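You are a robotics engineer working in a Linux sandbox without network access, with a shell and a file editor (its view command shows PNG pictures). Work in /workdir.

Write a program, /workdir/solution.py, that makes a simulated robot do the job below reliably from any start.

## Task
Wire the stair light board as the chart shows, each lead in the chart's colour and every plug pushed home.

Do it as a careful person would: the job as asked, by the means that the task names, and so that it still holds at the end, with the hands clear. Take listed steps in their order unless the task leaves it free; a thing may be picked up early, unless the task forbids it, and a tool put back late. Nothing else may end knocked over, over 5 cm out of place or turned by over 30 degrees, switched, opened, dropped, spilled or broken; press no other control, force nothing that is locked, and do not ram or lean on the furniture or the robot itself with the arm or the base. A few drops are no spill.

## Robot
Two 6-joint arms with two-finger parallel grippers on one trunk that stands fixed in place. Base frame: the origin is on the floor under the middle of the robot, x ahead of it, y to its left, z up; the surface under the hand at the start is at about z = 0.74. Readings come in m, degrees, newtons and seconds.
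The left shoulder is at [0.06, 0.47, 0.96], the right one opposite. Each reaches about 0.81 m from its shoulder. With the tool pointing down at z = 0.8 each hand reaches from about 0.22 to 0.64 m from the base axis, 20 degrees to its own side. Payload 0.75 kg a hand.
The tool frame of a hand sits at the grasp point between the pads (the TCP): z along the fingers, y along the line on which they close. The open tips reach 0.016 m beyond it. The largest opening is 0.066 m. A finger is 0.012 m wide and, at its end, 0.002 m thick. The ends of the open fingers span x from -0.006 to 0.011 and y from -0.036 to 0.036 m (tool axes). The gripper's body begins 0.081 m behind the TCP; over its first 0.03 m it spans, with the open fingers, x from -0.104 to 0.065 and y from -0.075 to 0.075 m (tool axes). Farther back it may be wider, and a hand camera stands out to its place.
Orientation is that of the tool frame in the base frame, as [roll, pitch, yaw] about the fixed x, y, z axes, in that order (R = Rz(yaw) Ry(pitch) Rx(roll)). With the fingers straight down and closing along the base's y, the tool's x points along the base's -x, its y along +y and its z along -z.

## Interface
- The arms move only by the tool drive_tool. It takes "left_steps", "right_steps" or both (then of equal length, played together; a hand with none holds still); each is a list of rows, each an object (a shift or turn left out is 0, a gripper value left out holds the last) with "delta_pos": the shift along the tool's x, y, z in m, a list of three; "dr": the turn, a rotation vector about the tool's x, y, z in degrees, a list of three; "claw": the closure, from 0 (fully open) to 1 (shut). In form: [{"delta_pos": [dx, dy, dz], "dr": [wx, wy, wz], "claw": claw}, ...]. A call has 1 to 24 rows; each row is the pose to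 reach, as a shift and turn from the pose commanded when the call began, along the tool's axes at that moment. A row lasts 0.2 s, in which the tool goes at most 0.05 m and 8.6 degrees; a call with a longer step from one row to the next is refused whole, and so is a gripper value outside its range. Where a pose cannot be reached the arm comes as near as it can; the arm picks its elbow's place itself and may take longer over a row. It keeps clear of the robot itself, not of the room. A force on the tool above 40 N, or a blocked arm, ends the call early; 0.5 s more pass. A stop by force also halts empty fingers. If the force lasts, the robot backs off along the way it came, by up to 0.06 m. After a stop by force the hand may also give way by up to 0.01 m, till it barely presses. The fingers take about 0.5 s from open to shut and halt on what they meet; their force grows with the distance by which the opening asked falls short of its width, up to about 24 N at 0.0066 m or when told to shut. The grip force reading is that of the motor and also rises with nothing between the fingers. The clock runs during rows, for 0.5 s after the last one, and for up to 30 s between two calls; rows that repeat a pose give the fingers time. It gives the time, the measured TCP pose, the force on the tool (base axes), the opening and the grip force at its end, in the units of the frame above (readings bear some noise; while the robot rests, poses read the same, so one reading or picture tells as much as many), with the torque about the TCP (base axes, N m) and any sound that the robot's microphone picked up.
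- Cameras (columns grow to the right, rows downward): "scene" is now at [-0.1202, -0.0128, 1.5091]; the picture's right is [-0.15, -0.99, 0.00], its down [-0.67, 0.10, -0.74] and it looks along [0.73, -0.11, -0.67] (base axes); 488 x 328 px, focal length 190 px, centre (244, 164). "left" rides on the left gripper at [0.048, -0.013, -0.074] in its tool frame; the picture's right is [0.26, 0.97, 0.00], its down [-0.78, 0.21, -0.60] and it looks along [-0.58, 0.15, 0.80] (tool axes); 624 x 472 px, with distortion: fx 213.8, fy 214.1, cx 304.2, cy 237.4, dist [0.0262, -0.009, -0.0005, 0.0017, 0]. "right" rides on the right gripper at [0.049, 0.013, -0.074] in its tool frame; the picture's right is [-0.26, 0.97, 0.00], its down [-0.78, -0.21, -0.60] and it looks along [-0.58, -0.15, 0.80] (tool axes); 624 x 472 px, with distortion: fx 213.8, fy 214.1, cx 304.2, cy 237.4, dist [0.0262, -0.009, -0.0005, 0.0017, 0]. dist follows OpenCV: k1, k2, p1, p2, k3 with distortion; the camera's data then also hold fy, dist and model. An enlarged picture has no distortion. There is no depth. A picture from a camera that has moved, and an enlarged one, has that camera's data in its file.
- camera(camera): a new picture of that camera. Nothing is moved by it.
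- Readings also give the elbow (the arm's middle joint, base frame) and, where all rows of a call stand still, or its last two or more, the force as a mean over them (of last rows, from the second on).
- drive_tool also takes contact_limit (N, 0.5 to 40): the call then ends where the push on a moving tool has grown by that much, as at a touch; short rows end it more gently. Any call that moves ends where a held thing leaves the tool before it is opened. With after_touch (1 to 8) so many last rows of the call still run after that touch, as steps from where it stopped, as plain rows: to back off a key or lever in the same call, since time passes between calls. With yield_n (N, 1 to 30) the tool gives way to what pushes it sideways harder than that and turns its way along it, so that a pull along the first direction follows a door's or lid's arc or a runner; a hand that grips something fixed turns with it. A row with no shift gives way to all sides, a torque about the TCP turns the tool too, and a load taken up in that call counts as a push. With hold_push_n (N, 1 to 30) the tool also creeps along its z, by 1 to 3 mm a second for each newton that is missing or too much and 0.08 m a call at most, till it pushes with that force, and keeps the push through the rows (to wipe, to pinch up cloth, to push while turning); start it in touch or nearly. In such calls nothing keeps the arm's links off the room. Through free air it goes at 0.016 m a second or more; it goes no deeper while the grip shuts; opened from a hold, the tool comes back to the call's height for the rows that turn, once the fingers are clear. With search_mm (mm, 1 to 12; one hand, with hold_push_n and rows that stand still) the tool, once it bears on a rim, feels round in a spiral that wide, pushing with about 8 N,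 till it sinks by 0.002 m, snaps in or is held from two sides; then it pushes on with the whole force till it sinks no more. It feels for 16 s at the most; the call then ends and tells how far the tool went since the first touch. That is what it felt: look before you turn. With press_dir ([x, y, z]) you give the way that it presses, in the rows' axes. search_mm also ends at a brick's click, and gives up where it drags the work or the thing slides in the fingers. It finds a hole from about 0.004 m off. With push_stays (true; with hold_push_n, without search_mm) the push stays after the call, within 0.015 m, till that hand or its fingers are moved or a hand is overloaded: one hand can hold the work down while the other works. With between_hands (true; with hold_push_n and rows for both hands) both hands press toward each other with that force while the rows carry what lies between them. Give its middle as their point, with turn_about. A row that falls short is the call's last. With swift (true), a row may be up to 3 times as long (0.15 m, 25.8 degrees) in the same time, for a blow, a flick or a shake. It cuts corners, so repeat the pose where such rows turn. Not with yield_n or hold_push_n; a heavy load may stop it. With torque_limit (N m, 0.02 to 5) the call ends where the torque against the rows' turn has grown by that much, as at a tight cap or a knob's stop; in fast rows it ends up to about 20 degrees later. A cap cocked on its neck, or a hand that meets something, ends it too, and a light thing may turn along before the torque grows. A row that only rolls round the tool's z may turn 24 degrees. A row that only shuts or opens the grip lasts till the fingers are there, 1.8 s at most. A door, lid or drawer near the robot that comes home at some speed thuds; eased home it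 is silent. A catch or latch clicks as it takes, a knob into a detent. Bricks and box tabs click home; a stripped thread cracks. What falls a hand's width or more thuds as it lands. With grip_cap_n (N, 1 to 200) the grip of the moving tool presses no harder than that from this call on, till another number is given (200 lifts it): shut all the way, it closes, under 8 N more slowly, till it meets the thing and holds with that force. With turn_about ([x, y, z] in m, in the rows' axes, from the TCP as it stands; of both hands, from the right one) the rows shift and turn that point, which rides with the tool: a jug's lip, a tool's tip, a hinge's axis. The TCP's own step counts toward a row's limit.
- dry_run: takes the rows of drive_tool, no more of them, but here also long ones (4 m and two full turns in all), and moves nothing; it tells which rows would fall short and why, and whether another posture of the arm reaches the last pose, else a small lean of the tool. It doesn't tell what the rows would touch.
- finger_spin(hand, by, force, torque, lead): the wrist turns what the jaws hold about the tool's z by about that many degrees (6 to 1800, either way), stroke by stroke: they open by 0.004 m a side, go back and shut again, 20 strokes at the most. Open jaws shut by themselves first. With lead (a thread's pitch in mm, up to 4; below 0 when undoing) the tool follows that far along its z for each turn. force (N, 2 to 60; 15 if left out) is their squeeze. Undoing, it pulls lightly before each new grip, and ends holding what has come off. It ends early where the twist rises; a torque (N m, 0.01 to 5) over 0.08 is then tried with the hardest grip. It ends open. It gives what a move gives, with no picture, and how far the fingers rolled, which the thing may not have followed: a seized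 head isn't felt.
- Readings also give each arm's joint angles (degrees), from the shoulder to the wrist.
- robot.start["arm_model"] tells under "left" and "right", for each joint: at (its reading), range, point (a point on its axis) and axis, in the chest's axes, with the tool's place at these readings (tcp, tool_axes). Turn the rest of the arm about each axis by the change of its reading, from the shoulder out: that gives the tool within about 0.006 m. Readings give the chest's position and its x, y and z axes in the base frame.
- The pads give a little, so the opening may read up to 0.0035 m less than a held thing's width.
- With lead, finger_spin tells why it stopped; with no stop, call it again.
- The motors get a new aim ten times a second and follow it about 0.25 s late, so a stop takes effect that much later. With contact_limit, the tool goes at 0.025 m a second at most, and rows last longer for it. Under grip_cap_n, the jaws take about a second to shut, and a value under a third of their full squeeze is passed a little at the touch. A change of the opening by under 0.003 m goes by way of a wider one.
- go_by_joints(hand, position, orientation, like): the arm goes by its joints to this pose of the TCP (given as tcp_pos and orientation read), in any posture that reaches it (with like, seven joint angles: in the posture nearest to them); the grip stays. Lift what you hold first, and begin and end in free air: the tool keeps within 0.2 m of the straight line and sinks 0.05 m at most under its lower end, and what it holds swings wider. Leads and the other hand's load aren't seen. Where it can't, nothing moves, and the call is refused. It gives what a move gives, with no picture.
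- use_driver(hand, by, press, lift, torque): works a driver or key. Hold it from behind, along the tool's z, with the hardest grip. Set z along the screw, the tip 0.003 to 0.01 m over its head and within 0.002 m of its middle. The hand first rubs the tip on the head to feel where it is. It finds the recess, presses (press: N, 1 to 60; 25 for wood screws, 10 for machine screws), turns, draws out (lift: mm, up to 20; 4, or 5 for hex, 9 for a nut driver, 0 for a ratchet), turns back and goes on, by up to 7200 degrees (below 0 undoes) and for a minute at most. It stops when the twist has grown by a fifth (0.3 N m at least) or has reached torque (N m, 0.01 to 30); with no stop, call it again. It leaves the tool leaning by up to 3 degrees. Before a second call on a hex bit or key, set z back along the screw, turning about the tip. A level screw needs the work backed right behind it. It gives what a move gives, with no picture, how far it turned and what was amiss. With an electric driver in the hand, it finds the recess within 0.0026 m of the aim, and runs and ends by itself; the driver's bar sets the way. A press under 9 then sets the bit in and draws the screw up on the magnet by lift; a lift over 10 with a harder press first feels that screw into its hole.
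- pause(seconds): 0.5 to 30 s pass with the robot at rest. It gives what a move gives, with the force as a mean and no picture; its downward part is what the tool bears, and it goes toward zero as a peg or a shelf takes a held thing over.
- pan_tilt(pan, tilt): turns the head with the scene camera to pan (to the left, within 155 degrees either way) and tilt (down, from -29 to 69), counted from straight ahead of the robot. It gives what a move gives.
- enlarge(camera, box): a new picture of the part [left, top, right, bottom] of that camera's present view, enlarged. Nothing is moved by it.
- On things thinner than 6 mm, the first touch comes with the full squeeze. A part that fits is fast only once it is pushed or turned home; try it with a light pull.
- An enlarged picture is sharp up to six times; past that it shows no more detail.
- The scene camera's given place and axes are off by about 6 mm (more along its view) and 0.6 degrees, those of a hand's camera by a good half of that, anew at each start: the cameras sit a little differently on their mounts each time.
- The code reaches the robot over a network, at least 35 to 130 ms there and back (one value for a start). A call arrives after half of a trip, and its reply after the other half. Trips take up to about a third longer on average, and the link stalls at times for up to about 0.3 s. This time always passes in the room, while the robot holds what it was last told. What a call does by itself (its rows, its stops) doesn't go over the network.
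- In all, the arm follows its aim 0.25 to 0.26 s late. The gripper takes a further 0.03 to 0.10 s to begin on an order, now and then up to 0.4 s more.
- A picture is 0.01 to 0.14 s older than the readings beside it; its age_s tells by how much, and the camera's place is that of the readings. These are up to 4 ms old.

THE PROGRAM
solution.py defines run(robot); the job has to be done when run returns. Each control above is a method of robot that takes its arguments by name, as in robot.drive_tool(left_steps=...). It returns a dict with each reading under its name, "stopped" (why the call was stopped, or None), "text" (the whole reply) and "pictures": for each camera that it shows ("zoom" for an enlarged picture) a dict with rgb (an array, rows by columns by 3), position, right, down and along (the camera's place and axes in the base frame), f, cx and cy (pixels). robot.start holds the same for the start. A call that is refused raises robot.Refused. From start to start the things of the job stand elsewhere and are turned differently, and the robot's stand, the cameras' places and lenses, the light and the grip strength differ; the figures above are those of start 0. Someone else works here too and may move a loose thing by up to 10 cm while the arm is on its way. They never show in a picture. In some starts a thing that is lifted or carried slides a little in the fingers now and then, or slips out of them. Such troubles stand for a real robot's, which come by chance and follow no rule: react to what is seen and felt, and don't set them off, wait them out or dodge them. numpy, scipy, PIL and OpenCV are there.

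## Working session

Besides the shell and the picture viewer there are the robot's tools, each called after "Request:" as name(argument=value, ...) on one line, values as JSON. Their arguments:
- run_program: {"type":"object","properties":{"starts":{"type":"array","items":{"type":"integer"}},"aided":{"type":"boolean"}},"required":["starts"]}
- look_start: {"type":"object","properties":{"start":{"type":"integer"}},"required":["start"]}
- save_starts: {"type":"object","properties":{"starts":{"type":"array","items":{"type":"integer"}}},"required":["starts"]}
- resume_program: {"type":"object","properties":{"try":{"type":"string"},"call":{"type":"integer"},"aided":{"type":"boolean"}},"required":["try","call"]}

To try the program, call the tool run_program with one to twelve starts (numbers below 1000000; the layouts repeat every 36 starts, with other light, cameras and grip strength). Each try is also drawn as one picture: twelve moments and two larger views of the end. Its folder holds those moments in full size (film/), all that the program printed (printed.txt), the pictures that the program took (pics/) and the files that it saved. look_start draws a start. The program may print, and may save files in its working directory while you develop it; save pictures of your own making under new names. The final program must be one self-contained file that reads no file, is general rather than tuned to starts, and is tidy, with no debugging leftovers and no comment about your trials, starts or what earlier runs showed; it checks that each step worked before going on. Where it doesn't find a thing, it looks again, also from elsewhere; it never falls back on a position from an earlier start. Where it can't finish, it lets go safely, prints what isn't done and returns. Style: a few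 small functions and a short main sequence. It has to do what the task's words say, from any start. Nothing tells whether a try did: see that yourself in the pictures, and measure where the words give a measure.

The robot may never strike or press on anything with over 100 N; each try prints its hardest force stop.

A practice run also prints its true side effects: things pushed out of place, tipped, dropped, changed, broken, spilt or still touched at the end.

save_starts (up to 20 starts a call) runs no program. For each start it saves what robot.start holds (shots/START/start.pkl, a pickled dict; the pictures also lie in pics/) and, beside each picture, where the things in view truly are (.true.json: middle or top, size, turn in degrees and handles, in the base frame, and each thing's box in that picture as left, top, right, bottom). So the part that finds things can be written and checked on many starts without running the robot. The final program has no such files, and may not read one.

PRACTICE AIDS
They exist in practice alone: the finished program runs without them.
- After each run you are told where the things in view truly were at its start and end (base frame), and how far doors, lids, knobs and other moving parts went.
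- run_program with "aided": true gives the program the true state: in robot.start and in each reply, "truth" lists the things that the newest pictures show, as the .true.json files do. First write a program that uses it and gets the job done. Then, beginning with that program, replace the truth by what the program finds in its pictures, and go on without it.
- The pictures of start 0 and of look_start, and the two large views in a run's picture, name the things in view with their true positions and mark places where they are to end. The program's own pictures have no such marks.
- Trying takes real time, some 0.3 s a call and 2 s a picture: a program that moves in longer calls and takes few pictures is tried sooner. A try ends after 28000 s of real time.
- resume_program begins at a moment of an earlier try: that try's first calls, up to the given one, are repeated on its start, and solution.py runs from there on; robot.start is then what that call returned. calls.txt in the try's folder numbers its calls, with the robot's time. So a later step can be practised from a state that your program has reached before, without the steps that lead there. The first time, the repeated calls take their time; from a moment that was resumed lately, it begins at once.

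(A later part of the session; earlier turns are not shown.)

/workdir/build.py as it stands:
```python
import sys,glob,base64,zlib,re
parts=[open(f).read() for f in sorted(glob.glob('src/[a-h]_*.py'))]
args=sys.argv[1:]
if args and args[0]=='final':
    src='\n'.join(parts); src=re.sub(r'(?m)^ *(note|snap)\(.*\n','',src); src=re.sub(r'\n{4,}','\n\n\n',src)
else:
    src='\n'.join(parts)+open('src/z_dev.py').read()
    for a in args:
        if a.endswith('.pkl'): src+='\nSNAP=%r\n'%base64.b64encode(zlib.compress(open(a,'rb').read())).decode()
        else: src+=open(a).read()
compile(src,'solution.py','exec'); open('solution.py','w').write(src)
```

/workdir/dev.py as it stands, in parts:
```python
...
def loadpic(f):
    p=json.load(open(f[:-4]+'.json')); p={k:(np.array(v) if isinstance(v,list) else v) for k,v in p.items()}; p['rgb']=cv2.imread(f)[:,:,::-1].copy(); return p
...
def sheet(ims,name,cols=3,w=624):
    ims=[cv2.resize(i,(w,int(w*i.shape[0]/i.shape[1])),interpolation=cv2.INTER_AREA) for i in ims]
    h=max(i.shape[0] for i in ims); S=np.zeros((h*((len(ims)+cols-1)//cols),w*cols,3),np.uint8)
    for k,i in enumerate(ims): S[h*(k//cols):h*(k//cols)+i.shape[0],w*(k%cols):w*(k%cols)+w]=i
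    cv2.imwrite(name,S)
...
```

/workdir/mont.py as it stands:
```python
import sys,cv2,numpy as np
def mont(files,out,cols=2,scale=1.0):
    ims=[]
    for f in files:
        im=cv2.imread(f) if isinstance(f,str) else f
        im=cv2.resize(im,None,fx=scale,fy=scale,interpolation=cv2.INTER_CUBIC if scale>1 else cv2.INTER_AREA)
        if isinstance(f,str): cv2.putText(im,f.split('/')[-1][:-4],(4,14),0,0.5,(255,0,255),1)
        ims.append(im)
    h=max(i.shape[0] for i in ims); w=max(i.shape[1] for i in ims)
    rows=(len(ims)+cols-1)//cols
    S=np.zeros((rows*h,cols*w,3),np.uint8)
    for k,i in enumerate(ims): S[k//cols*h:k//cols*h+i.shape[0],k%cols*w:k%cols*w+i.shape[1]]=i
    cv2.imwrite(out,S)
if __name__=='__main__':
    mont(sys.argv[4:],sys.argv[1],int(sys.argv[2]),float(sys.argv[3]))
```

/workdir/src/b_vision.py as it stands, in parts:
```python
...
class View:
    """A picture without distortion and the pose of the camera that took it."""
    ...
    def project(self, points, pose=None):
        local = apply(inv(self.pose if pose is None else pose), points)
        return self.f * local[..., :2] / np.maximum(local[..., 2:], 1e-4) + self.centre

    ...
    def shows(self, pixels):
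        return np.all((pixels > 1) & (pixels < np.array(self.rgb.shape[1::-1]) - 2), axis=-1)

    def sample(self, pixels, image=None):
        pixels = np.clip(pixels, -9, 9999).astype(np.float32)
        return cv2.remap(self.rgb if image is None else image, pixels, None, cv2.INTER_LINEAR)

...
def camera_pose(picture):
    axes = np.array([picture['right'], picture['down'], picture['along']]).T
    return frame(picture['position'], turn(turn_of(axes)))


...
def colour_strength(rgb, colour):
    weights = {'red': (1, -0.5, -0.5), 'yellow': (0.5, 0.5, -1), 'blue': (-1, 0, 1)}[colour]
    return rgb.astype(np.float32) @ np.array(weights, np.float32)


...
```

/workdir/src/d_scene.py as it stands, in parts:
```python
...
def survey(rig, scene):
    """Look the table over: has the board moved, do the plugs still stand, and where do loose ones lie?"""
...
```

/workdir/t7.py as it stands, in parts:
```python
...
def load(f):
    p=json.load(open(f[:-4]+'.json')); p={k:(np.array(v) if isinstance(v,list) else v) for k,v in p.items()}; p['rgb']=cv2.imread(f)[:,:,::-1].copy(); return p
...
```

```bash
cd /workdir && cat src/d_scene.py; cat dev.py show.py t9.py
```

```text
# ---------------------------------------------------------------- the chart

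COLOURS = ('red', 'yellow', 'blue')
CHART_CORNERS = np.array([[-0.203, -0.137, 0], [0.203, -0.137, 0], [0.203, 0.157, 0], [-0.203, 0.157, 0]])


class Wire(NamedTuple):
    colour: str
    ends: tuple


def trace_wires(view, chart):
    """The coloured lines of the chart, each with the sockets that it joins."""
    step = 0.0007
    flat, places = view.flatten(chart, BOARD_HALF, step)
    hues = np.argmax([colour_strength(flat, c) / np.sqrt(2 if c == 'blue' else 1.5) for c in COLOURS], axis=0)
    columns, rows = np.round((SOCKET_POINTS - places[0, 0])[:, :2] / step).astype(int).T
    wires = []
    for number, colour in enumerate(COLOURS):
        drawn = cv2.morphologyEx(vivid(flat) * (hues == number), cv2.MORPH_CLOSE, disc(0.006 / step))
        lines = cv2.connectedComponents(drawn)[1][rows, columns]
        wires += [Wire(colour, tuple(name for name, line in zip(SOCKETS, lines) if line == label))
                  for label in set(lines) - {0}]
    return wires


def read_chart(rig, board):
    """The wires to be laid, the hindmost first, and the corners of the chart's sheet."""
    for behind, margin in itertools.product((0.3, 0.36, 0.24), (0.26, 0.36)):
        middle = np.array([board[0, 3] + behind, board[1, 3], 0.88])
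        view = rig.overview(middle, margin)
        for yaw in np.radians([-90, -80, -100, -70, -110]):
            sight = sight_sockets(view, frame(middle, about(2, yaw) @ about(0, 1.12)), coloured_dots, 0.22)
            wires = trace_wires(view, sight[0]) if sight else []
            if len(wires) == len(SOCKETS) // 2 and all(len(wire.ends) == 2 for wire in wires):
                eye = view.pose[:3, 3]
                rays = apply(sight[0], CHART_CORNERS) - eye
                wires.sort(key=lambda wire: -max(SOCKETS[end][1] for end in wire.ends))
                return wires, eye + rays * (TABLE_Z - eye[2]) / rays[:2, 2].mean()
    raise Trouble('the chart could not be read')


# ---------------------------------------------------------------- the table

# What stands on the board: middle, half size and height, with room to spare over the switches.
SWITCHES = [((-0.13, 0.072), (0.027, 0.024), 0.024), ((0.13, 0.072), (0.027, 0.024), 0.024)]
FUSE, LAMP = ((-0.142, -0.09), (0.023, 0.011), 0.012), ((0.146, -0.088), (0.019, 0.019), 0.018)
STAND_EDGE, STAND_Z = 0.19, 0.835
CELL, MAP_CORNER, MAP_CELLS = 0.002, np.array([-0.1, -0.9]), np.array([600, 900])


def box_corners(middle, half, height):
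    return np.array(list(itertools.product(*[(m - h, m + h) for m, h in zip(middle, half)], (0, height))))


def cells(points):
    return np.clip(np.round((points[..., :2] - MAP_CORNER) / CELL).astype(np.int32), 0, MAP_CELLS - 1)


def height_map(solids):
    """The heights over the table of solids, each given by its points, a margin and its top."""
    heights = np.full(MAP_CELLS, TABLE_Z, np.float32)
    for points, margin, top in sorted(solids, key=lambda solid: solid[2]):
        hull = cv2.convexHull(np.ascontiguousarray(cells(np.array(points))[:, ::-1]))
        cv2.fillConvexPoly(heights, hull, float(top))
        cv2.polylines(heights, [hull], True, float(top), max(1, round(2 * margin / CELL)))
    return heights


def height_at(heights, points):
    return heights[tuple(np.moveaxis(cells(points), -1, 0))]


class Scene:
    """What is known of the table: the board, the chart, the plugs in their sockets and the loose ones."""

    def __init__(self, board, wires, chart):
        self.board, self.wires, self.chart = board, wires, chart
        self.standing, self.home, self.loose = {}, set(), []
        self.setbacks = []

    def socket(self, name):
        return apply(self.board, SOCKETS[name])

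    def seated(self, name):
        return Plug(self.socket(name) + BODY / 2 * UP, -UP)

    def floor(self, point):
        on_board = np.all(np.abs(apply(inv(self.board), point)[:2]) < BOARD_HALF)
        return self.board[2, 3] if on_board else TABLE_Z

    def obstacles(self, taken=None, also=()):
        """Two height maps: of what the hand must not touch, and of what it had better keep away from."""
        face = self.board[2, 3]
        hard = [(apply(self.board, box_corners((0, 0), BOARD_HALF, 0)), 0.003, face),
                (box_corners((STAND_EDGE - 0.2, 0), (0.2, 1), 0), 0.005, STAND_Z)]
        hard += [(apply(self.board, box_corners(*part)), 0.003, face + part[2]) for part in (*SWITCHES, FUSE, LAMP)]
        hard += [(edge, 0.025, edge[0][2] + 0.06) for edge in np.linspace(self.chart[:2], self.chart[:1:-1], 8)]
        plugs = [self.socket(name) for name in (*self.standing, *also)]
        hard += [([place, place], RADIUS + 0.004, face + 0.045) for place in plugs]
        soft = [(points, margin + 0.008, top + 0.008 * (top > face)) for points, margin, top in hard]
        soft += [([place, place], 0.018, face + 0.085) for place in plugs]
        soft += [([self.socket(end) for end in wire.ends], 0.01, face + 0.1)
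                 for wire in self.wires if set(wire.ends) <= set(self.standing)]
        lying = [([plug.middle - 0.018 * plug.way, plug.middle + 0.012 * plug.way], RADIUS, plug.middle[2] + RADIUS)
                 for _, plug in self.loose if taken is None or norm(plug.middle - taken.middle) > 0.011]
        return height_map(hard + lying), height_map(soft + lying)

    def lookalikes(self):
        """Coloured things that are no loose plugs, each by the points round it."""
        return ([self.chart] + [apply(self.board, box_corners(*part)) for part in (FUSE, LAMP)]
                + [self.socket(name) + box_corners((0, 0), (0.007, 0.007), 0.034) for name in self.standing])


def loose_plugs(view, scene, colour):
    """The plugs of a colour that lie in this picture: the thick parts of what has that colour."""
    mask = colour_mask(cv2.resize(view.rgb, None, fx=2, fy=2, interpolation=cv2.INTER_LINEAR), colour)
    for points in scene.lookalikes():
        if apply(inv(view.pose), points)[:, 2].min() > 0.02:
            cv2.fillConvexPoly(mask, cv2.convexHull(np.round(2 * view.project(points)).astype(np.int32)), 0)
    mask = cv2.morphologyEx(mask, cv2.MORPH_CLOSE, disc(3))
    pixels = np.argwhere(mask)[:, ::-1]
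    sizes = apply(inv(view.pose), view.on_level(pixels / 2 - 0.25, (TABLE_Z + BOARD_Z) / 2))[:, 2] / view.f / 2
    thick = np.zeros_like(mask)
    thick[mask > 0] = cv2.distanceTransform(mask, cv2.DIST_L2, 5)[mask > 0] * sizes > 0.0042
    count, labels = cv2.connectedComponents(thick)
    plugs = []
    for label in range(1, count):
        pixels = np.argwhere(labels == label)[:, ::-1] / 2 - 0.25
        floor = scene.floor(view.on_level(pixels.mean(axis=0), scene.board[2, 3] + RADIUS))
        points = view.on_level(pixels, floor + RADIUS)
        middle = points.mean(axis=0)
        way = np.linalg.eigh((points - middle).T @ (points - middle))[1][:, 2]
        ends = view.project(middle + np.array([-1, 1])[:, None, None] * np.linspace(0.019, 0.03, 12)[:, None] * way)
        if 0.012 < np.ptp(points @ way) < 0.04 and view.shows(ends).all():
            behind, before = view.sample(2 * ends + 0.5, mask).mean(axis=1)
            plugs.append(Plug(middle, way if behind >= before else -way))
    return plugs


def shows_plug(view, scene, socket, colour):
    body = view.project(scene.socket(socket) + np.outer(np.linspace(0.006, 0.028, 12), UP))
    return colour_mask(view.sample(body[None]), colour).mean() > 0.5


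def survey(rig, scene):
    """Look the table over: has the board moved, do the plugs still stand, and where do loose ones lie?"""
    views = [rig.overview(box_corners((0.5, y), (0.27, 0.27), 0) + TABLE_Z * UP, 0.01)
             for y in scene.board[1, 3] + np.array([0, 0.44, -0.44])]
    sight = sight_sockets(views[0], scene.board, dark_discs, 0.13, range(-21, 22, 3))
    if sight and len(sight[1]) >= 0.7 * (len(SOCKETS) - len(scene.standing)):
        seen = flat_on_table(sight[0], views[0], scene.board[2, 3])
        if norm(apply(seen, SOCKET_POINTS) - apply(scene.board, SOCKET_POINTS), axis=1).max() > 0.004:
            note('BOARD MOVED', seen[:3, 3])
            scene.board = seen
    scene.standing = {socket: colour for socket, colour in scene.standing.items()
                      if shows_plug(views[0], scene, socket, colour)}
    scene.home &= set(scene.standing)
    scene.loose = []
    for view, colour in itertools.product(views, COLOURS):
        scene.loose += [(colour, plug) for plug in loose_plugs(view, scene, colour)
                        if all(c != colour or norm(p.middle - plug.middle) > 0.011 for c, p in scene.loose)]
import json,pickle,glob,sys,os,time
for _f in sorted(glob.glob('/workdir/src/[a-h]_*.py')): exec(compile(open(_f).read(),_f,'exec'))
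from mont import mont
np.set_printoptions(precision=4,suppress=True,linewidth=200)
def loadpic(f):
    p=json.load(open(f[:-4]+'.json')); p={k:(np.array(v) if isinstance(v,list) else v) for k,v in p.items()}; p['rgb']=cv2.imread(f)[:,:,::-1].copy(); return p
def loadview(f):
    p=loadpic(f); return View(p,camera_pose(p))
def draw(view,plugs,k=2,im=None):
    if im is None: im=cv2.resize(view.rgb[:,:,::-1],None,fx=k,fy=k,interpolation=cv2.INTER_CUBIC)
    for plug in plugs:
        o,n=silhouette(view,plug); px=view.project(plug.middle+o)
        for u in np.r_[px,view.project(plug.tip[None]),view.project((plug.middle-plug.way*(BODY/2+0.01))[None])]:
            if np.abs(u).max()<5000: cv2.circle(im,tuple(np.round((u+0.5)*k-0.5).astype(int)),1,(0,255,0),-1)
    return im
def loadviews(d):
    out=[]
    for n,j,pose,f,c in pickle.load(open(d+'/views.pkl','rb')):
        v=View.__new__(View); v.rgb=cv2.imdecode(j,1); v.pose=pose; v.f=f; v.centre=c; v.n=n; out.append(v)
    return out
def sheet(ims,name,cols=3,w=624):
    ims=[cv2.resize(i,(w,int(w*i.shape[0]/i.shape[1])),interpolation=cv2.INTER_AREA) for i in ims]
    h=max(i.shape[0] for i in ims); S=np.zeros((h*((len(ims)+cols-1)//cols),w*cols,3),np.uint8)
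    for k,i in enumerate(ims): S[h*(k//cols):h*(k//cols)+i.shape[0],w*(k%cols):w*(k%cols)+w]=i
    cv2.imwrite(name,S)
def label(im,t):
    im=np.ascontiguousarray(im); cv2.putText(im,str(t),(5,int(im.shape[1]/25)),0,im.shape[1]/800,(255,0,255),max(1,im.shape[1]//400)); return im
def jac(hand,q):
    P=forward(hand,q); J=np.zeros((6,6))
    for j in range(6):
        Q=forward(hand,q+1e-5*np.eye(6)[j]); J[:3,j]=(Q[:3,3]-P[:3,3])/1e-5; J[3:,j]=turn_of(Q[:3,:3]@P[:3,:3].T)/1e-5
    return J
def rpose(r,h): return frame(r[h+'_tcp_pos'],Rotation.from_euler('xyz',r[h+'_orientation'],degrees=True).as_matrix())

def toolpose(d,n,hand,snapf):
    st=pickle.load(open(snapf,'rb'))['arms'][hand]; L=pickle.load(open(d+'/log.pkl','rb'))
    r=[l[2] for l in L[:n] if hand+'_tcp_pos' in l[2]][-1]; q=np.radians(np.delete(r[hand+'_joint angles'],2))
    return forward(hand,q+st['offsets'])@inv(forward(hand,q))@rpose(r,hand)
exec(open('/workdir/dev.py').read())
d=glob.glob('/workdir/runs/'+sys.argv[1]+'*')[0]; V=loadviews(d)
if len(sys.argv)<3: print([v.n for v in V])
else:
    ns=[int(x) for x in sys.argv[2].split(',')]; cols=int(sys.argv[3]) if len(sys.argv)>3 else 3; w=int(sys.argv[4]) if len(sys.argv)>4 else 500
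    sheet([label(v.rgb[:,:,::-1],v.n) for v in V if v.n in ns],'/workdir/v/a.png',cols,w)
exec(open('dev.py').read())
note=print
rng=np.random.default_rng(0)
for h in HANDS:
    for i in range(200):
        q=np.radians(rng.uniform([-60,-20,30,-89,-90,-170],[60,50,120,89,110,170])); assert np.abs(inverse(h,forward(h,q))-q).max()<1e-6
ims=[]
for s in (1,2,3,4):
    P,T=pickle.load(open(f'runs/007_start{s}/survey.pkl','rb')); V={k:View(p,camera_pose(p)) for k,p in P.items()}
    middle=frame([0.45,0,BOARD_Z],about(2,-np.pi/2)); board=flat_on_table(sight_sockets(V['board'],middle,dark_discs,0.3,range(-40,41,3))[0],V['board'],BOARD_Z)
    class R:
        n=0
        def overview(self,*a): self.n+=1; return V['chart']
    t=time.time(); r=R()
    try: wires,chart=read_chart(r,board); print(s,r.n,round(time.time()-t,1),wires if s==3 else len(wires),chart.round(3).tolist())
    except Trouble as e: print(s,e); chart=np.array([[.72,.3,.74],[.72,-.1,.74],[.85,-.1,1],[.85,.3,1]]); wires=[]
    sc=Scene(board,wires,chart)
    for k in ('L','R'):
        t=time.time(); ps=[p for c in COLOURS for p in loose_plugs(V[k],sc,c)]; im=cv2.resize(V[k].rgb[:,:,::-1],None,fx=2,fy=2)
        for p in ps: a,b=(2*V[k].project(np.array([p.middle,p.tip+0.01*p.way]))+.5).astype(int); cv2.arrowedLine(im,tuple(a),tuple(b),(0,255,0),2)
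        ims.append(im)
sheet(ims,'v/a.png',4,440)
# socket radius
VV={v.n:v for v in loadviews('runs/011_start6')}; board=pickle.load(open('runs/009_start6/snap0040.pkl','rb'))['more']['board']; S=apply(board,SOCKETS['downstairs 2'])
V2={v.n:v for v in loadviews('runs/014_start6')}
for R in (0.0082,0.0085,0.0088):
    DISC_RADIUS=R
    print(R,[(((lambda r:(((r[0]-S)*1000).round(1).tolist(),round(r[1],2)))(fit_socket(v,S)))) for v in (VV[17],VV[23],V2[16],V2[20],V2[23])])
```

View /workdir/start0/pics/000_scene.png

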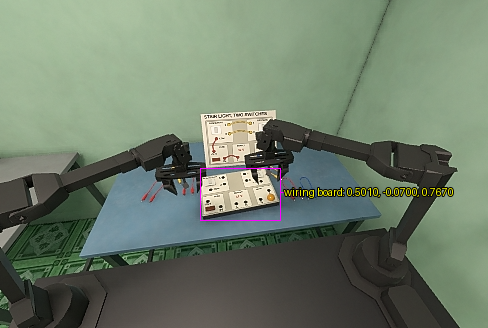

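```bash
cd /workdir && cat src/e8.py src/x_mot.py; ls runs/015_start6 runs/015_start6/film shots/0 shots/0/pics; cat shots/0/pics/000_scene.true.json | head -c 3000
```

```text
def run(robot):
  try:
    rig,m=unsnap(robot,SNAP); board=m['board']; arm=rig.arms['left']; held=Plug(*m['held']); S=m['S']
    T=lambda:[(p[1],p[3]) for p in true_plugs(rig,'yellow') if p[1][1]>0 and p[3]<70]
    b=bearing('left',S); back=-level(b); be=np.radians(50); vw=np.array([np.sin(be),0,np.cos(be)])
    arm.grip(0,grip_cap_n=7); note(arm.reading('width'),arm.reading('gripper_force'))
    for h in (0.0,-0.003):
        step(arm,dq5(arm,held.tip,vw,S+[0,0,h]+0.001*back,-UP),False); rep2(arm,held,S,h)
    held,s=see_held(arm,'yellow',held,S); note(hs(held,s),T())
    G=held.middle.copy()
    for ph in (33,26,19,12,6,0,0):
        ph=np.radians(ph); tg=S+(0.025)*(np.cos(ph)*UP-np.sin(ph)*back); tg[2]=min(tg[2],apply(arm.pose(),G)[2]+0.001)
        step(arm,dq5(arm,G,vw,tg,-UP),False)
        held,s=see_held(arm,'yellow',held,S); rep2(arm,held,S,((apply(arm.pose(),G)-tg)*1000).round(1),hs(held,s),T())
    arm.grip(0,grip_cap_n=200); note(arm.reading('width'),arm.reading('gripper_force')); G=held.middle.copy()
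    for i in range(10):
        z=apply(arm.pose(),G)[2]-S[2]
        r=step(arm,dq5(arm,G,vw,S+[0,0,z-0.004],-UP),False); held,s=see_held(arm,'yellow',held,S); rep2(arm,held,S,hs(held,s),T())
        if r.get('heard'): break
  finally: dump()
KP=np.array([43,265,227,10.4,37,10.4])
def jac(hand,q,point=np.zeros(3)):
    P=forward(hand,q); J=np.zeros((6,6))
    for j in range(6):
        Q=forward(hand,q+1e-5*np.eye(6)[j]); J[:3,j]=(apply(Q,point)-apply(P,point))/1e-5; J[3:,j]=turn_of(Q[:3,:3]@P[:3,:3].T)/1e-5
    return J
def wrap(a): return (a+np.pi)%(2*np.pi)-np.pi
def ik(hand,P,near):
    a=inverse(hand,P); b=a.copy(); b[3]=wrap(a[3]+np.pi); b[4]=-a[4]; b[5]=wrap(a[5]+np.pi)
    return min((a,b),key=lambda q:norm(q-near))
def follow(arm,qs,step=0.04,**k):
    aims=[]; q0=arm.goal
    for q in qs:
        n=1
        while True:
            P=[forward(arm.hand,q0+(q-q0)*i/n) for i in range(n+1)]
            D=[inv(a)@b for a,b in zip(P,P[1:])]
            if max(max(norm(d[:3,3])/step,norm(turn_of(d[:3,:3]))/0.14) for d in D)<=1: break
            n+=1
        aims+=P[1:]; q0=q
    arm.goal=q0
    for i in range(0,len(aims),24):
        r=arm.send(aims[i:i+24],**k)
        if r['stopped']: arm.aim=arm.read_pose(); arm.goal=ik(arm.hand,arm.aim,arm.read_joints()); return r
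    return r
def lag(arm): return arm.read_joints()-arm.goal
def swing(arm,P):
    arm.swing(P); arm.goal=ik(arm.hand,arm.aim,arm.read_joints())
def reach(arm,poses,step=0.04,**k):
    l=lag(arm); qs=[]; q=arm.goal
    for p in poses: q=ik(arm.hand,p,q); qs.append(q-arm.offsets-l)
    return follow(arm,qs,step,**k)
def dq5(arm,point,way,target,dirn):
    P=arm.pose(); J=jac(arm.hand,arm.read_joints()+arm.offsets,point); w=P[:3,:3]@way
    B=square_to(dirn); A=np.r_[J[:3],0.1*B@J[3:]]; e=np.r_[target-apply(P,point),0.1*B@np.cross(w,dirn)]
    return A.T@np.linalg.solve(A@A.T+1e-6*np.eye(5),e)
def up(P,h): return frame(P[:3,3]+[0,0,h],P[:3,:3])
def rep(arm,*a): note(*a,'pos',(arm.pose()[:3,3]*1000).round(1),'lag',np.degrees(lag(arm)).round(1),'F',arm.reading('force'),'w',arm.reading('width'))
def rep2(arm,held,S,*a):
    p=held.moved(arm.pose()); note(*a,'tip',((p.tip-S)*1000).round(1),'lag',np.degrees(lag(arm)).round(1),'F',arm.reading('force'))
LO=np.radians([-0.1,0.55,0,0,0,0]); HI=np.radians([0.1,1.8,0.5,0,0,0])
def step(arm,dq,free=True,**k):
    l=lag(arm); n=l.copy()
    if free:
        for j in range(3):
            if dq[j]>0.0008: n[j]=min(l[j],LO[j])
            if dq[j]<-0.0008: n[j]=max(l[j],HI[j])
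    return follow(arm,[arm.goal+dq+l-n],0.01,**k)
def see_held(arm,col,held,S=None):
    T=arm.pose(); pts=[apply(T,held.middle+d*held.way) for d in (-0.018,0.018)]+([S] if S is not None else [])
    v=arm.look(np.array(pts),0.012); T=v.pose@inv(arm.camera@arm.mount)
    def prior(p):
        h=p.moved(inv(T)); return [h.middle[1]/0.001,h.way[1]/0.02]
    def hidden(P):
        x,y,z=apply(inv(T),P).T
        return (np.abs(y)>0.0045)&(z<0.019)&(np.abs(x-0.0025)<0.0095+0.2*(0.016-z))
    p,s=fit_plug(v,col,held.moved(T),prior,0.004,hidden); h=p.moved(inv(T))
    return h,s
def hs(h,s=0): return 'held %s th %.0f s %.2f'%((h.middle*1000).round(1),np.degrees(np.arctan2(h.way[0],h.way[2])),s)
runs/015_start6:
calls.txt
film
film.png
log.pkl
pics
printed.txt
solution.py
views.pkl

runs/015_start6/film:
00_58s.png
01_64s.png
02_70s.png
03_70s.png
04_76s.png
05_81s.png
06_86s.png
07_91s.png
08_96s.png
09_96s.png
10_102s.png
11_105s.png

shots/0:
pics
start.pkl

shots/0/pics:
000_left.json
000_left.png
000_left.true.json
000_right.json
000_right.png
000_right.true.json
000_scene.json
000_scene.png
000_scene.true.json
{"time_s": 0.0, "things": [{"name": "red lead", "centre": [0.623, 0.182, 0.743], "corners": [[0.666, 0.167, 0.742], [0.668, 0.198, 0.742], [0.566, 0.2, 0.746], [0.568, 0.158, 0.746]], "top_z": 0.746}, {"name": "red plug", "centre": [0.541, 0.198, 0.746], "size": [0.012, 0.012, 0.053], "yaw": -87.0, "tilt": 90, "foot_top_z": [0.74, 0.752]}, {"name": "red plug", "centre": [0.543, 0.156, 0.746], "size": [0.012, 0.012, 0.053], "yaw": -87.0, "tilt": 90, "foot_top_z": [0.74, 0.752]}, {"name": "red lead", "centre": [0.519, -0.346, 0.743], "corners": [[0.563, -0.356, 0.742], [0.561, -0.325, 0.742], [0.459, -0.335, 0.746], [0.466, -0.376, 0.746]], "top_z": 0.746}, {"name": "red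 plug", "centre": [0.435, -0.339, 0.746], "size": [0.012, 0.012, 0.053], "yaw": -80.0, "tilt": 90, "foot_top_z": [0.74, 0.752]}, {"name": "red plug", "centre": [0.442, -0.381, 0.746], "size": [0.012, 0.012, 0.053], "yaw": -80.0, "tilt": 90, "foot_top_z": [0.74, 0.752]}, {"name": "yellow lead", "centre": [0.695, 0.272, 0.743], "corners": [[0.738, 0.266, 0.742], [0.729, 0.299, 0.742], [0.635, 0.276, 0.746], [0.648, 0.236, 0.746]], "top_z": 0.746}, {"name": "yellow plug", "centre": [0.612, 0.268, 0.746], "size": [0.012, 0.012, 0.053], "yaw": -72.0, "tilt": 90, "foot_top_z": [0.74, 0.752]}, {"name": "yellow plug", "centre": [0.624, 0.228, 0.746], "size": [0.012, 0.012, 0.053], "yaw": -72.0, "tilt": 90, "foot_top_z": [0.74, 0.752]}, {"name": "yellow lead", "centre": [0.651, -0.272, 0.743], "corners": [[0.694, -0.265, 0.742], [0.674, -0.236, 0.742], [0.593, -0.289, 0.746], [0.618, -0.322, 0.746]], "top_z": 0.746}, {"name": "yellow plug", "centre": [0.574, -0.303, 0.746], "size": [0.012, 0.012, 0.053], "yaw": -53.0, "tilt": 90, "foot_top_z": [0.74, 0.752]}, {"name": "yellow plug", "centre": [0.599, -0.337, 0.746], "size": [0.012, 0.012, 0.053], "yaw": -53.0, "tilt": 90, "foot_top_z": [0.74, 0.752]}, {"name": "red lead", "centre": [0.604, 0.344, 0.743], "corners": [[0.649, 0.346, 0.742], [0.557, 0.382, 0.746], [0.543, 0.343, 0.746], [0.637, 0.314, 0.742]], "top_z": 0.746}, {"name": "blue plug", "centre": [0.431, -0.414, 0.746], "size": [0.012, 0.012, 0.053], "yaw": -93.0, "tilt": 90, "foot_top_z": [0.74, 0.752]}, {"name": "blue plug", "centre": [0.429, -0.456, 0.746], "size": [0.012, 0.012, 0.053], "yaw": -93.0, "tilt": 90, "foot_top_z": [0.74, 0.752]}, {"name": "wiring board", "centre": [0.501, -0.07, 0.767], "size": [0.36, 0.24, 0.054], "yaw": -86.0, "tilt": 0, "foot_top_z": [0.74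, 0.794], "box": [200, 168, 280, 220]}]}
```

```bash
cd /workdir && git add -A src build.py dev.py show.py >/dev/null 2>&1; git -c user.name=me -c user.email=me@x commit -qm wip; mv src/e[2-8].py src/kin.py src/x_mot.py src/xlib.py old/ ; cat > t10.py <<'E'
exec(open('dev.py').read())
ims=[]
for s in (1,2,3,4):
    P,T=pickle.load(open(f'runs/007_start{s}/survey.pkl','rb')); V={k:View(p,camera_pose(p)) for k,p in P.items()}
    print(s,list(V),V['R'].rgb.shape, V['R'].f)
    v=V['R']; ims.append(v.rgb[:,:,::-1].copy())
    st=cv2.GaussianBlur(colour_strength(v.rgb,'blue'),(0,0),1.5); y,x=np.unravel_index(st.argmax(),st.shape); print(v.rgb[y,x], np.median(v.rgb.reshape(-1,3),axis=0), np.percentile(V['board'].rgb.reshape(-1,3),90,axis=0))
sheet(ims,'v/a.png',2,800)
E
python3 t10.py
```

```text
1 ['scene', 'board', 'chart', 'L', 'R'] (328, 488, 3) 701.5
[ 48 108 184] [ 84. 112. 122.] [229. 229. 208.]
2 ['scene', 'board', 'chart', 'L', 'R'] (328, 488, 3) 696.9
[ 47 110 193] [ 89. 117. 128.] [250. 244. 224.]
3 ['scene', 'board', 'chart', 'L', 'R'] (328, 488, 3) 695.8
[ 44 111 196] [ 90. 122. 138.] [238. 238. 222.]
4 ['scene', 'board', 'chart', 'L', 'R'] (328, 488, 3) 699.0
[ 56 114 193] [ 90. 118. 130.] [241. 237. 216.]bash: git: command not found
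```

View /workdir/v/a.png

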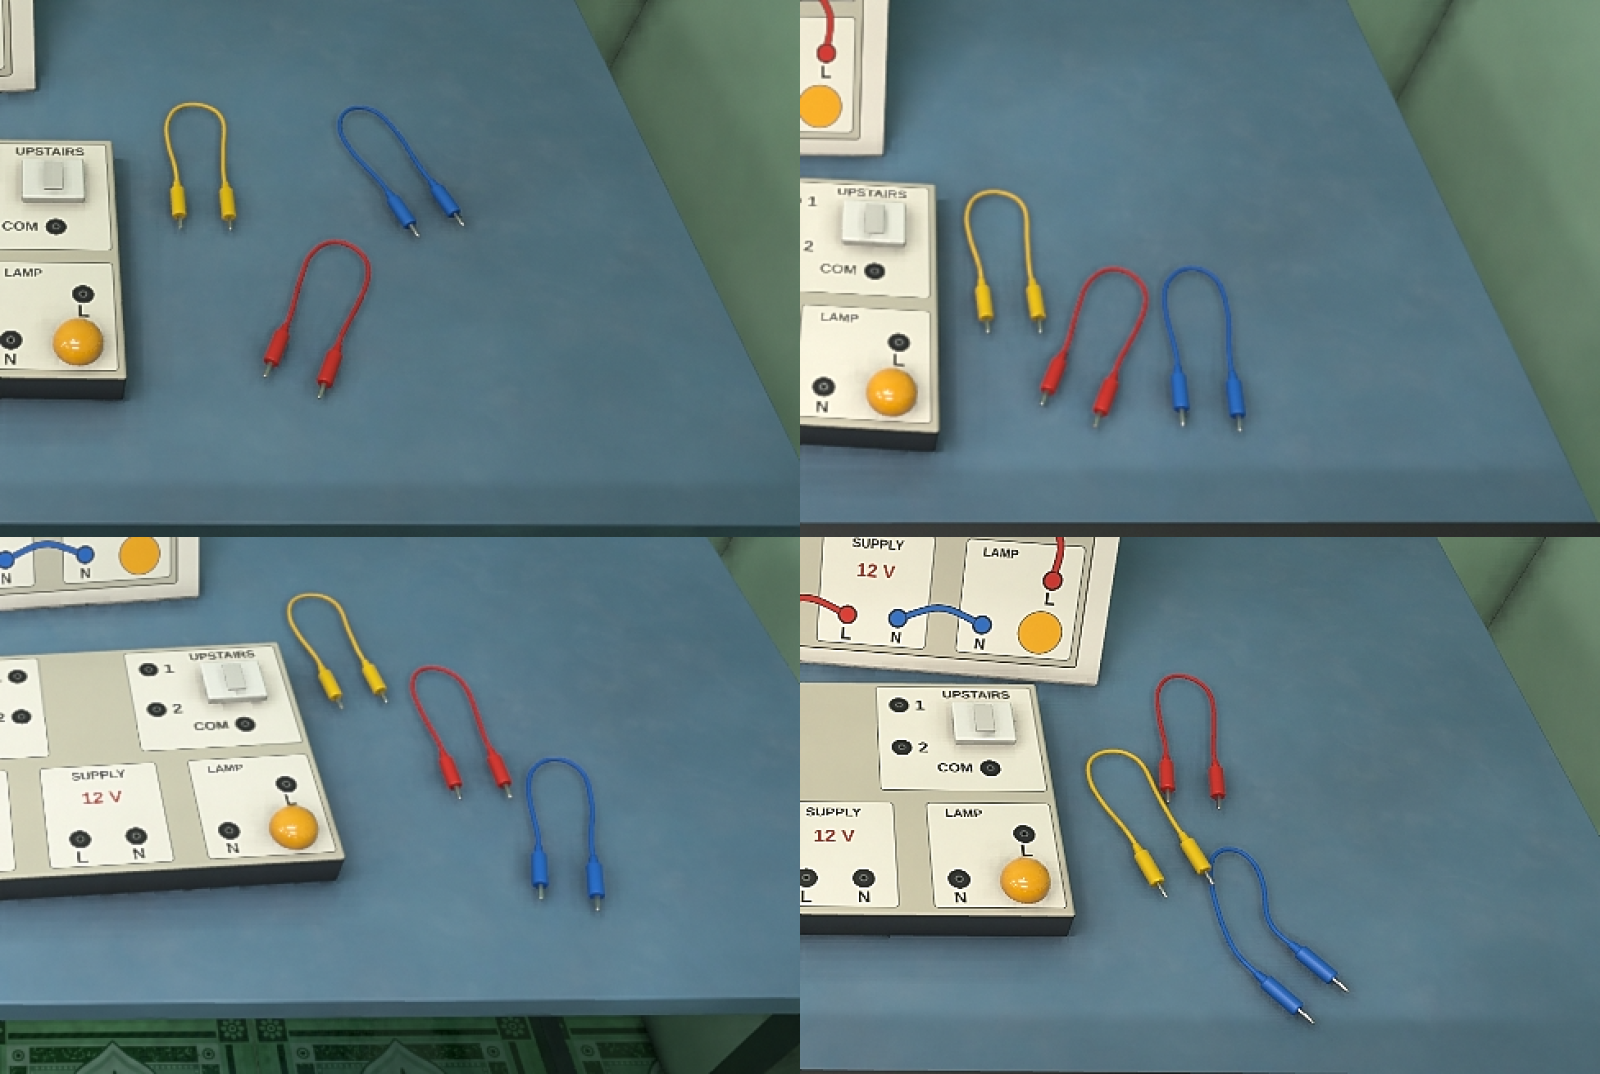

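```bash
cd /workdir && cat > t10.py <<'E'
exec(open('dev.py').read())
rows=[]
for s in range(36):
    for c in ('scene','left','right'):
        p=loadpic(f'shots/{s}/pics/000_{c}.png'); v=View(p,camera_pose(p))
        T=json.load(open(f'shots/{s}/pics/000_scene.true.json'))['things']; B=[t for t in T if 'board' in t['name']][0]['centre']
        P=np.array([[B[0]+dx,B[1]+dy,0.74] for dx in np.linspace(-.15,.15,20) for dy in np.r_[np.linspace(-.45,-.22,10),np.linspace(.22,.45,10)]])
        px=v.project(P); ok=v.shows(px)
        if ok.sum()<10: continue
        col=v.sample(px[ok][None])[0].astype(float); col=col[(col[:,2]>col[:,0]+15)&(col[:,1]>50)]
        if len(col)<10: continue
        m=np.median(col,axis=0); rows.append([s,('scene','left','right').index(c),*m,m[2]/m[1],m[2]/m[0]])
R=np.array(rows)
for c in range(3):
    r=R[R[:,1]==c]; print(c,len(r),r[:,2:].min(0),r[:,2:].max(0))
P,T=pickle.load(open(f'runs/007_start4/survey.pkl','rb')); im=P['R']['rgb']
print(im[272:290,290:300].transpose(2,0,1))
E
python3 t10.py
```

```text
Traceback (most recent call last):
  File "/workdir/t10.py", line 6, in <module>
    T=json.load(open(f'shots/{s}/pics/000_scene.true.json'))['things']; B=[t for t in T if 'board' in t['name']][0]['centre']
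                                                                          ~~~~~~~~~~~~~~~~~~~~~~~~~~~~~~~~~~~~~~^^^
IndexError: list index out of range
```

```bash
cd /workdir && sed -i "s/B=\[t for t in T if 'board' in t\['name'\]\]\[0\]\['centre'\]/B=([t['centre'] for t in T if 'board' in t['name']]+[[.45,0]])[0]/" t10.py && python3 t10.py
```

```text
0 36 [ 78.     100.     104.       1.0342   1.271 ] [129.     165.     176.       1.1429   1.5455]
1 36 [ 92.     121.     129.       1.0222   1.1897] [133.     171.     187.       1.1293   1.537 ]
2 36 [65.     87.     99.      1.0282  1.2321] [118.5    148.     161.       1.1386   1.5972]
[[[ 40  36  44  77  76  80  81  85  86  88]
  [ 46  41  35  42  74  78  82  81  86  87]
  [ 53  45  41  37  34  67  81  82  81  80]
  [ 78  55  45  42  38  35  64  83  85  77]
  [104  84  57  46  43  39  33  60  86  78]
  [ 91 104  90  63  47  44  39  35  54  83]
  [ 76  87 104  94  64  48  45  39  35  43]
  [ 53  74  86 101  96  68  50  44  41  34]
  [ 42  53  70  83  99 101  73  51  44  41]
  [ 31  38  48  68  81  99 104  80  55  44]
  [ 24  32  37  46  62  80  95 107  85  59]
  [ 43  22  29  36  45  62  78  93 108  91]
  [ 67  50  20  28  35  43  58  76  90 108]
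  [ 61  57  53  19  28  34  44  56  74  88]
  [ 71  68  77  64  30  27  34  43  53  73]
  [ 69  64  70  63  68  28  27  33  41  51]
  [ 73  73  73  68  77  75  36  27  33  41]
  [ 83  77  78  68  76  59  61  35  25  33]]

 [[ 93  82  83 108 103 106 109 114 115 117]
  [101  95  83  82 107 107 110 110 114 115]
  [106 101  96  87  77 102 112 112 109 107]
  [128 109 102  99  90  79 101 114 114 104]
  [150 133 110 102  99  90  78  98 117 106]
  [137 150 138 114 101  99  91  80  91 114]
  [125 134 149 141 114 102 100  93  83  82]
  [105 124 133 147 143 118 104 100  96  82]
  [ 95 105 120 130 144 147 123 105 100  95]
  [ 80  90 100 118 128 144 149 128 107  99]
  [ 64  80  89  99 111 127 139 151 132 110]
  [ 72  61  77  88  97 111 124 136 152 138]
  [ 88  78  58  74  85  95 107 123 134 152]
  [ 79  78  81  55  71  83  94 106 121 132]
  [ 89  86  98  90  64  68  82  93 103 120]
  [ 89  82  88  83  93  61  67  80  90 100]
  [ 95  93  92  87  98 100  67  66  79  90]
  [106  99  99  89  96  79  85  65  63  78]]

 [[161 140 127 140 127 125 126 130 131 134]
  [176 165 143 129 141 131 129 126 131 132]
  [183 177 167 149 126 138 137 130 126 125]
  [202 185 178 172 155 131 138 140 133 122]
  [223 207 186 179 173 157 132 137 145 127]
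  [210 223 212 191 179 174 159 137 133 143]
  [200 208 223 217 191 180 176 162 141 126]
  [182 200 208 220 217 194 181 176 165 142]
  [170 182 196 204 217 221 198 181 175 166]
  [147 164 176 193 201 216 222 202 182 174]
  [117 145 161 174 187 201 211 222 205 185]
  [108 111 139 159 172 187 198 208 223 210]
  [111 112 106 135 155 169 182 196 205 222]
  [ 95  99 112 100 130 151 168 180 194 203]
  [102 100 116 119 107 125 149 165 177 193]
  [102  95 103 102 121 102 122 146 163 175]
  [108 106 106 102 116 125 105 119 144 163]
  [119 113 112 103 110  96 109 101 114 142]]]
```

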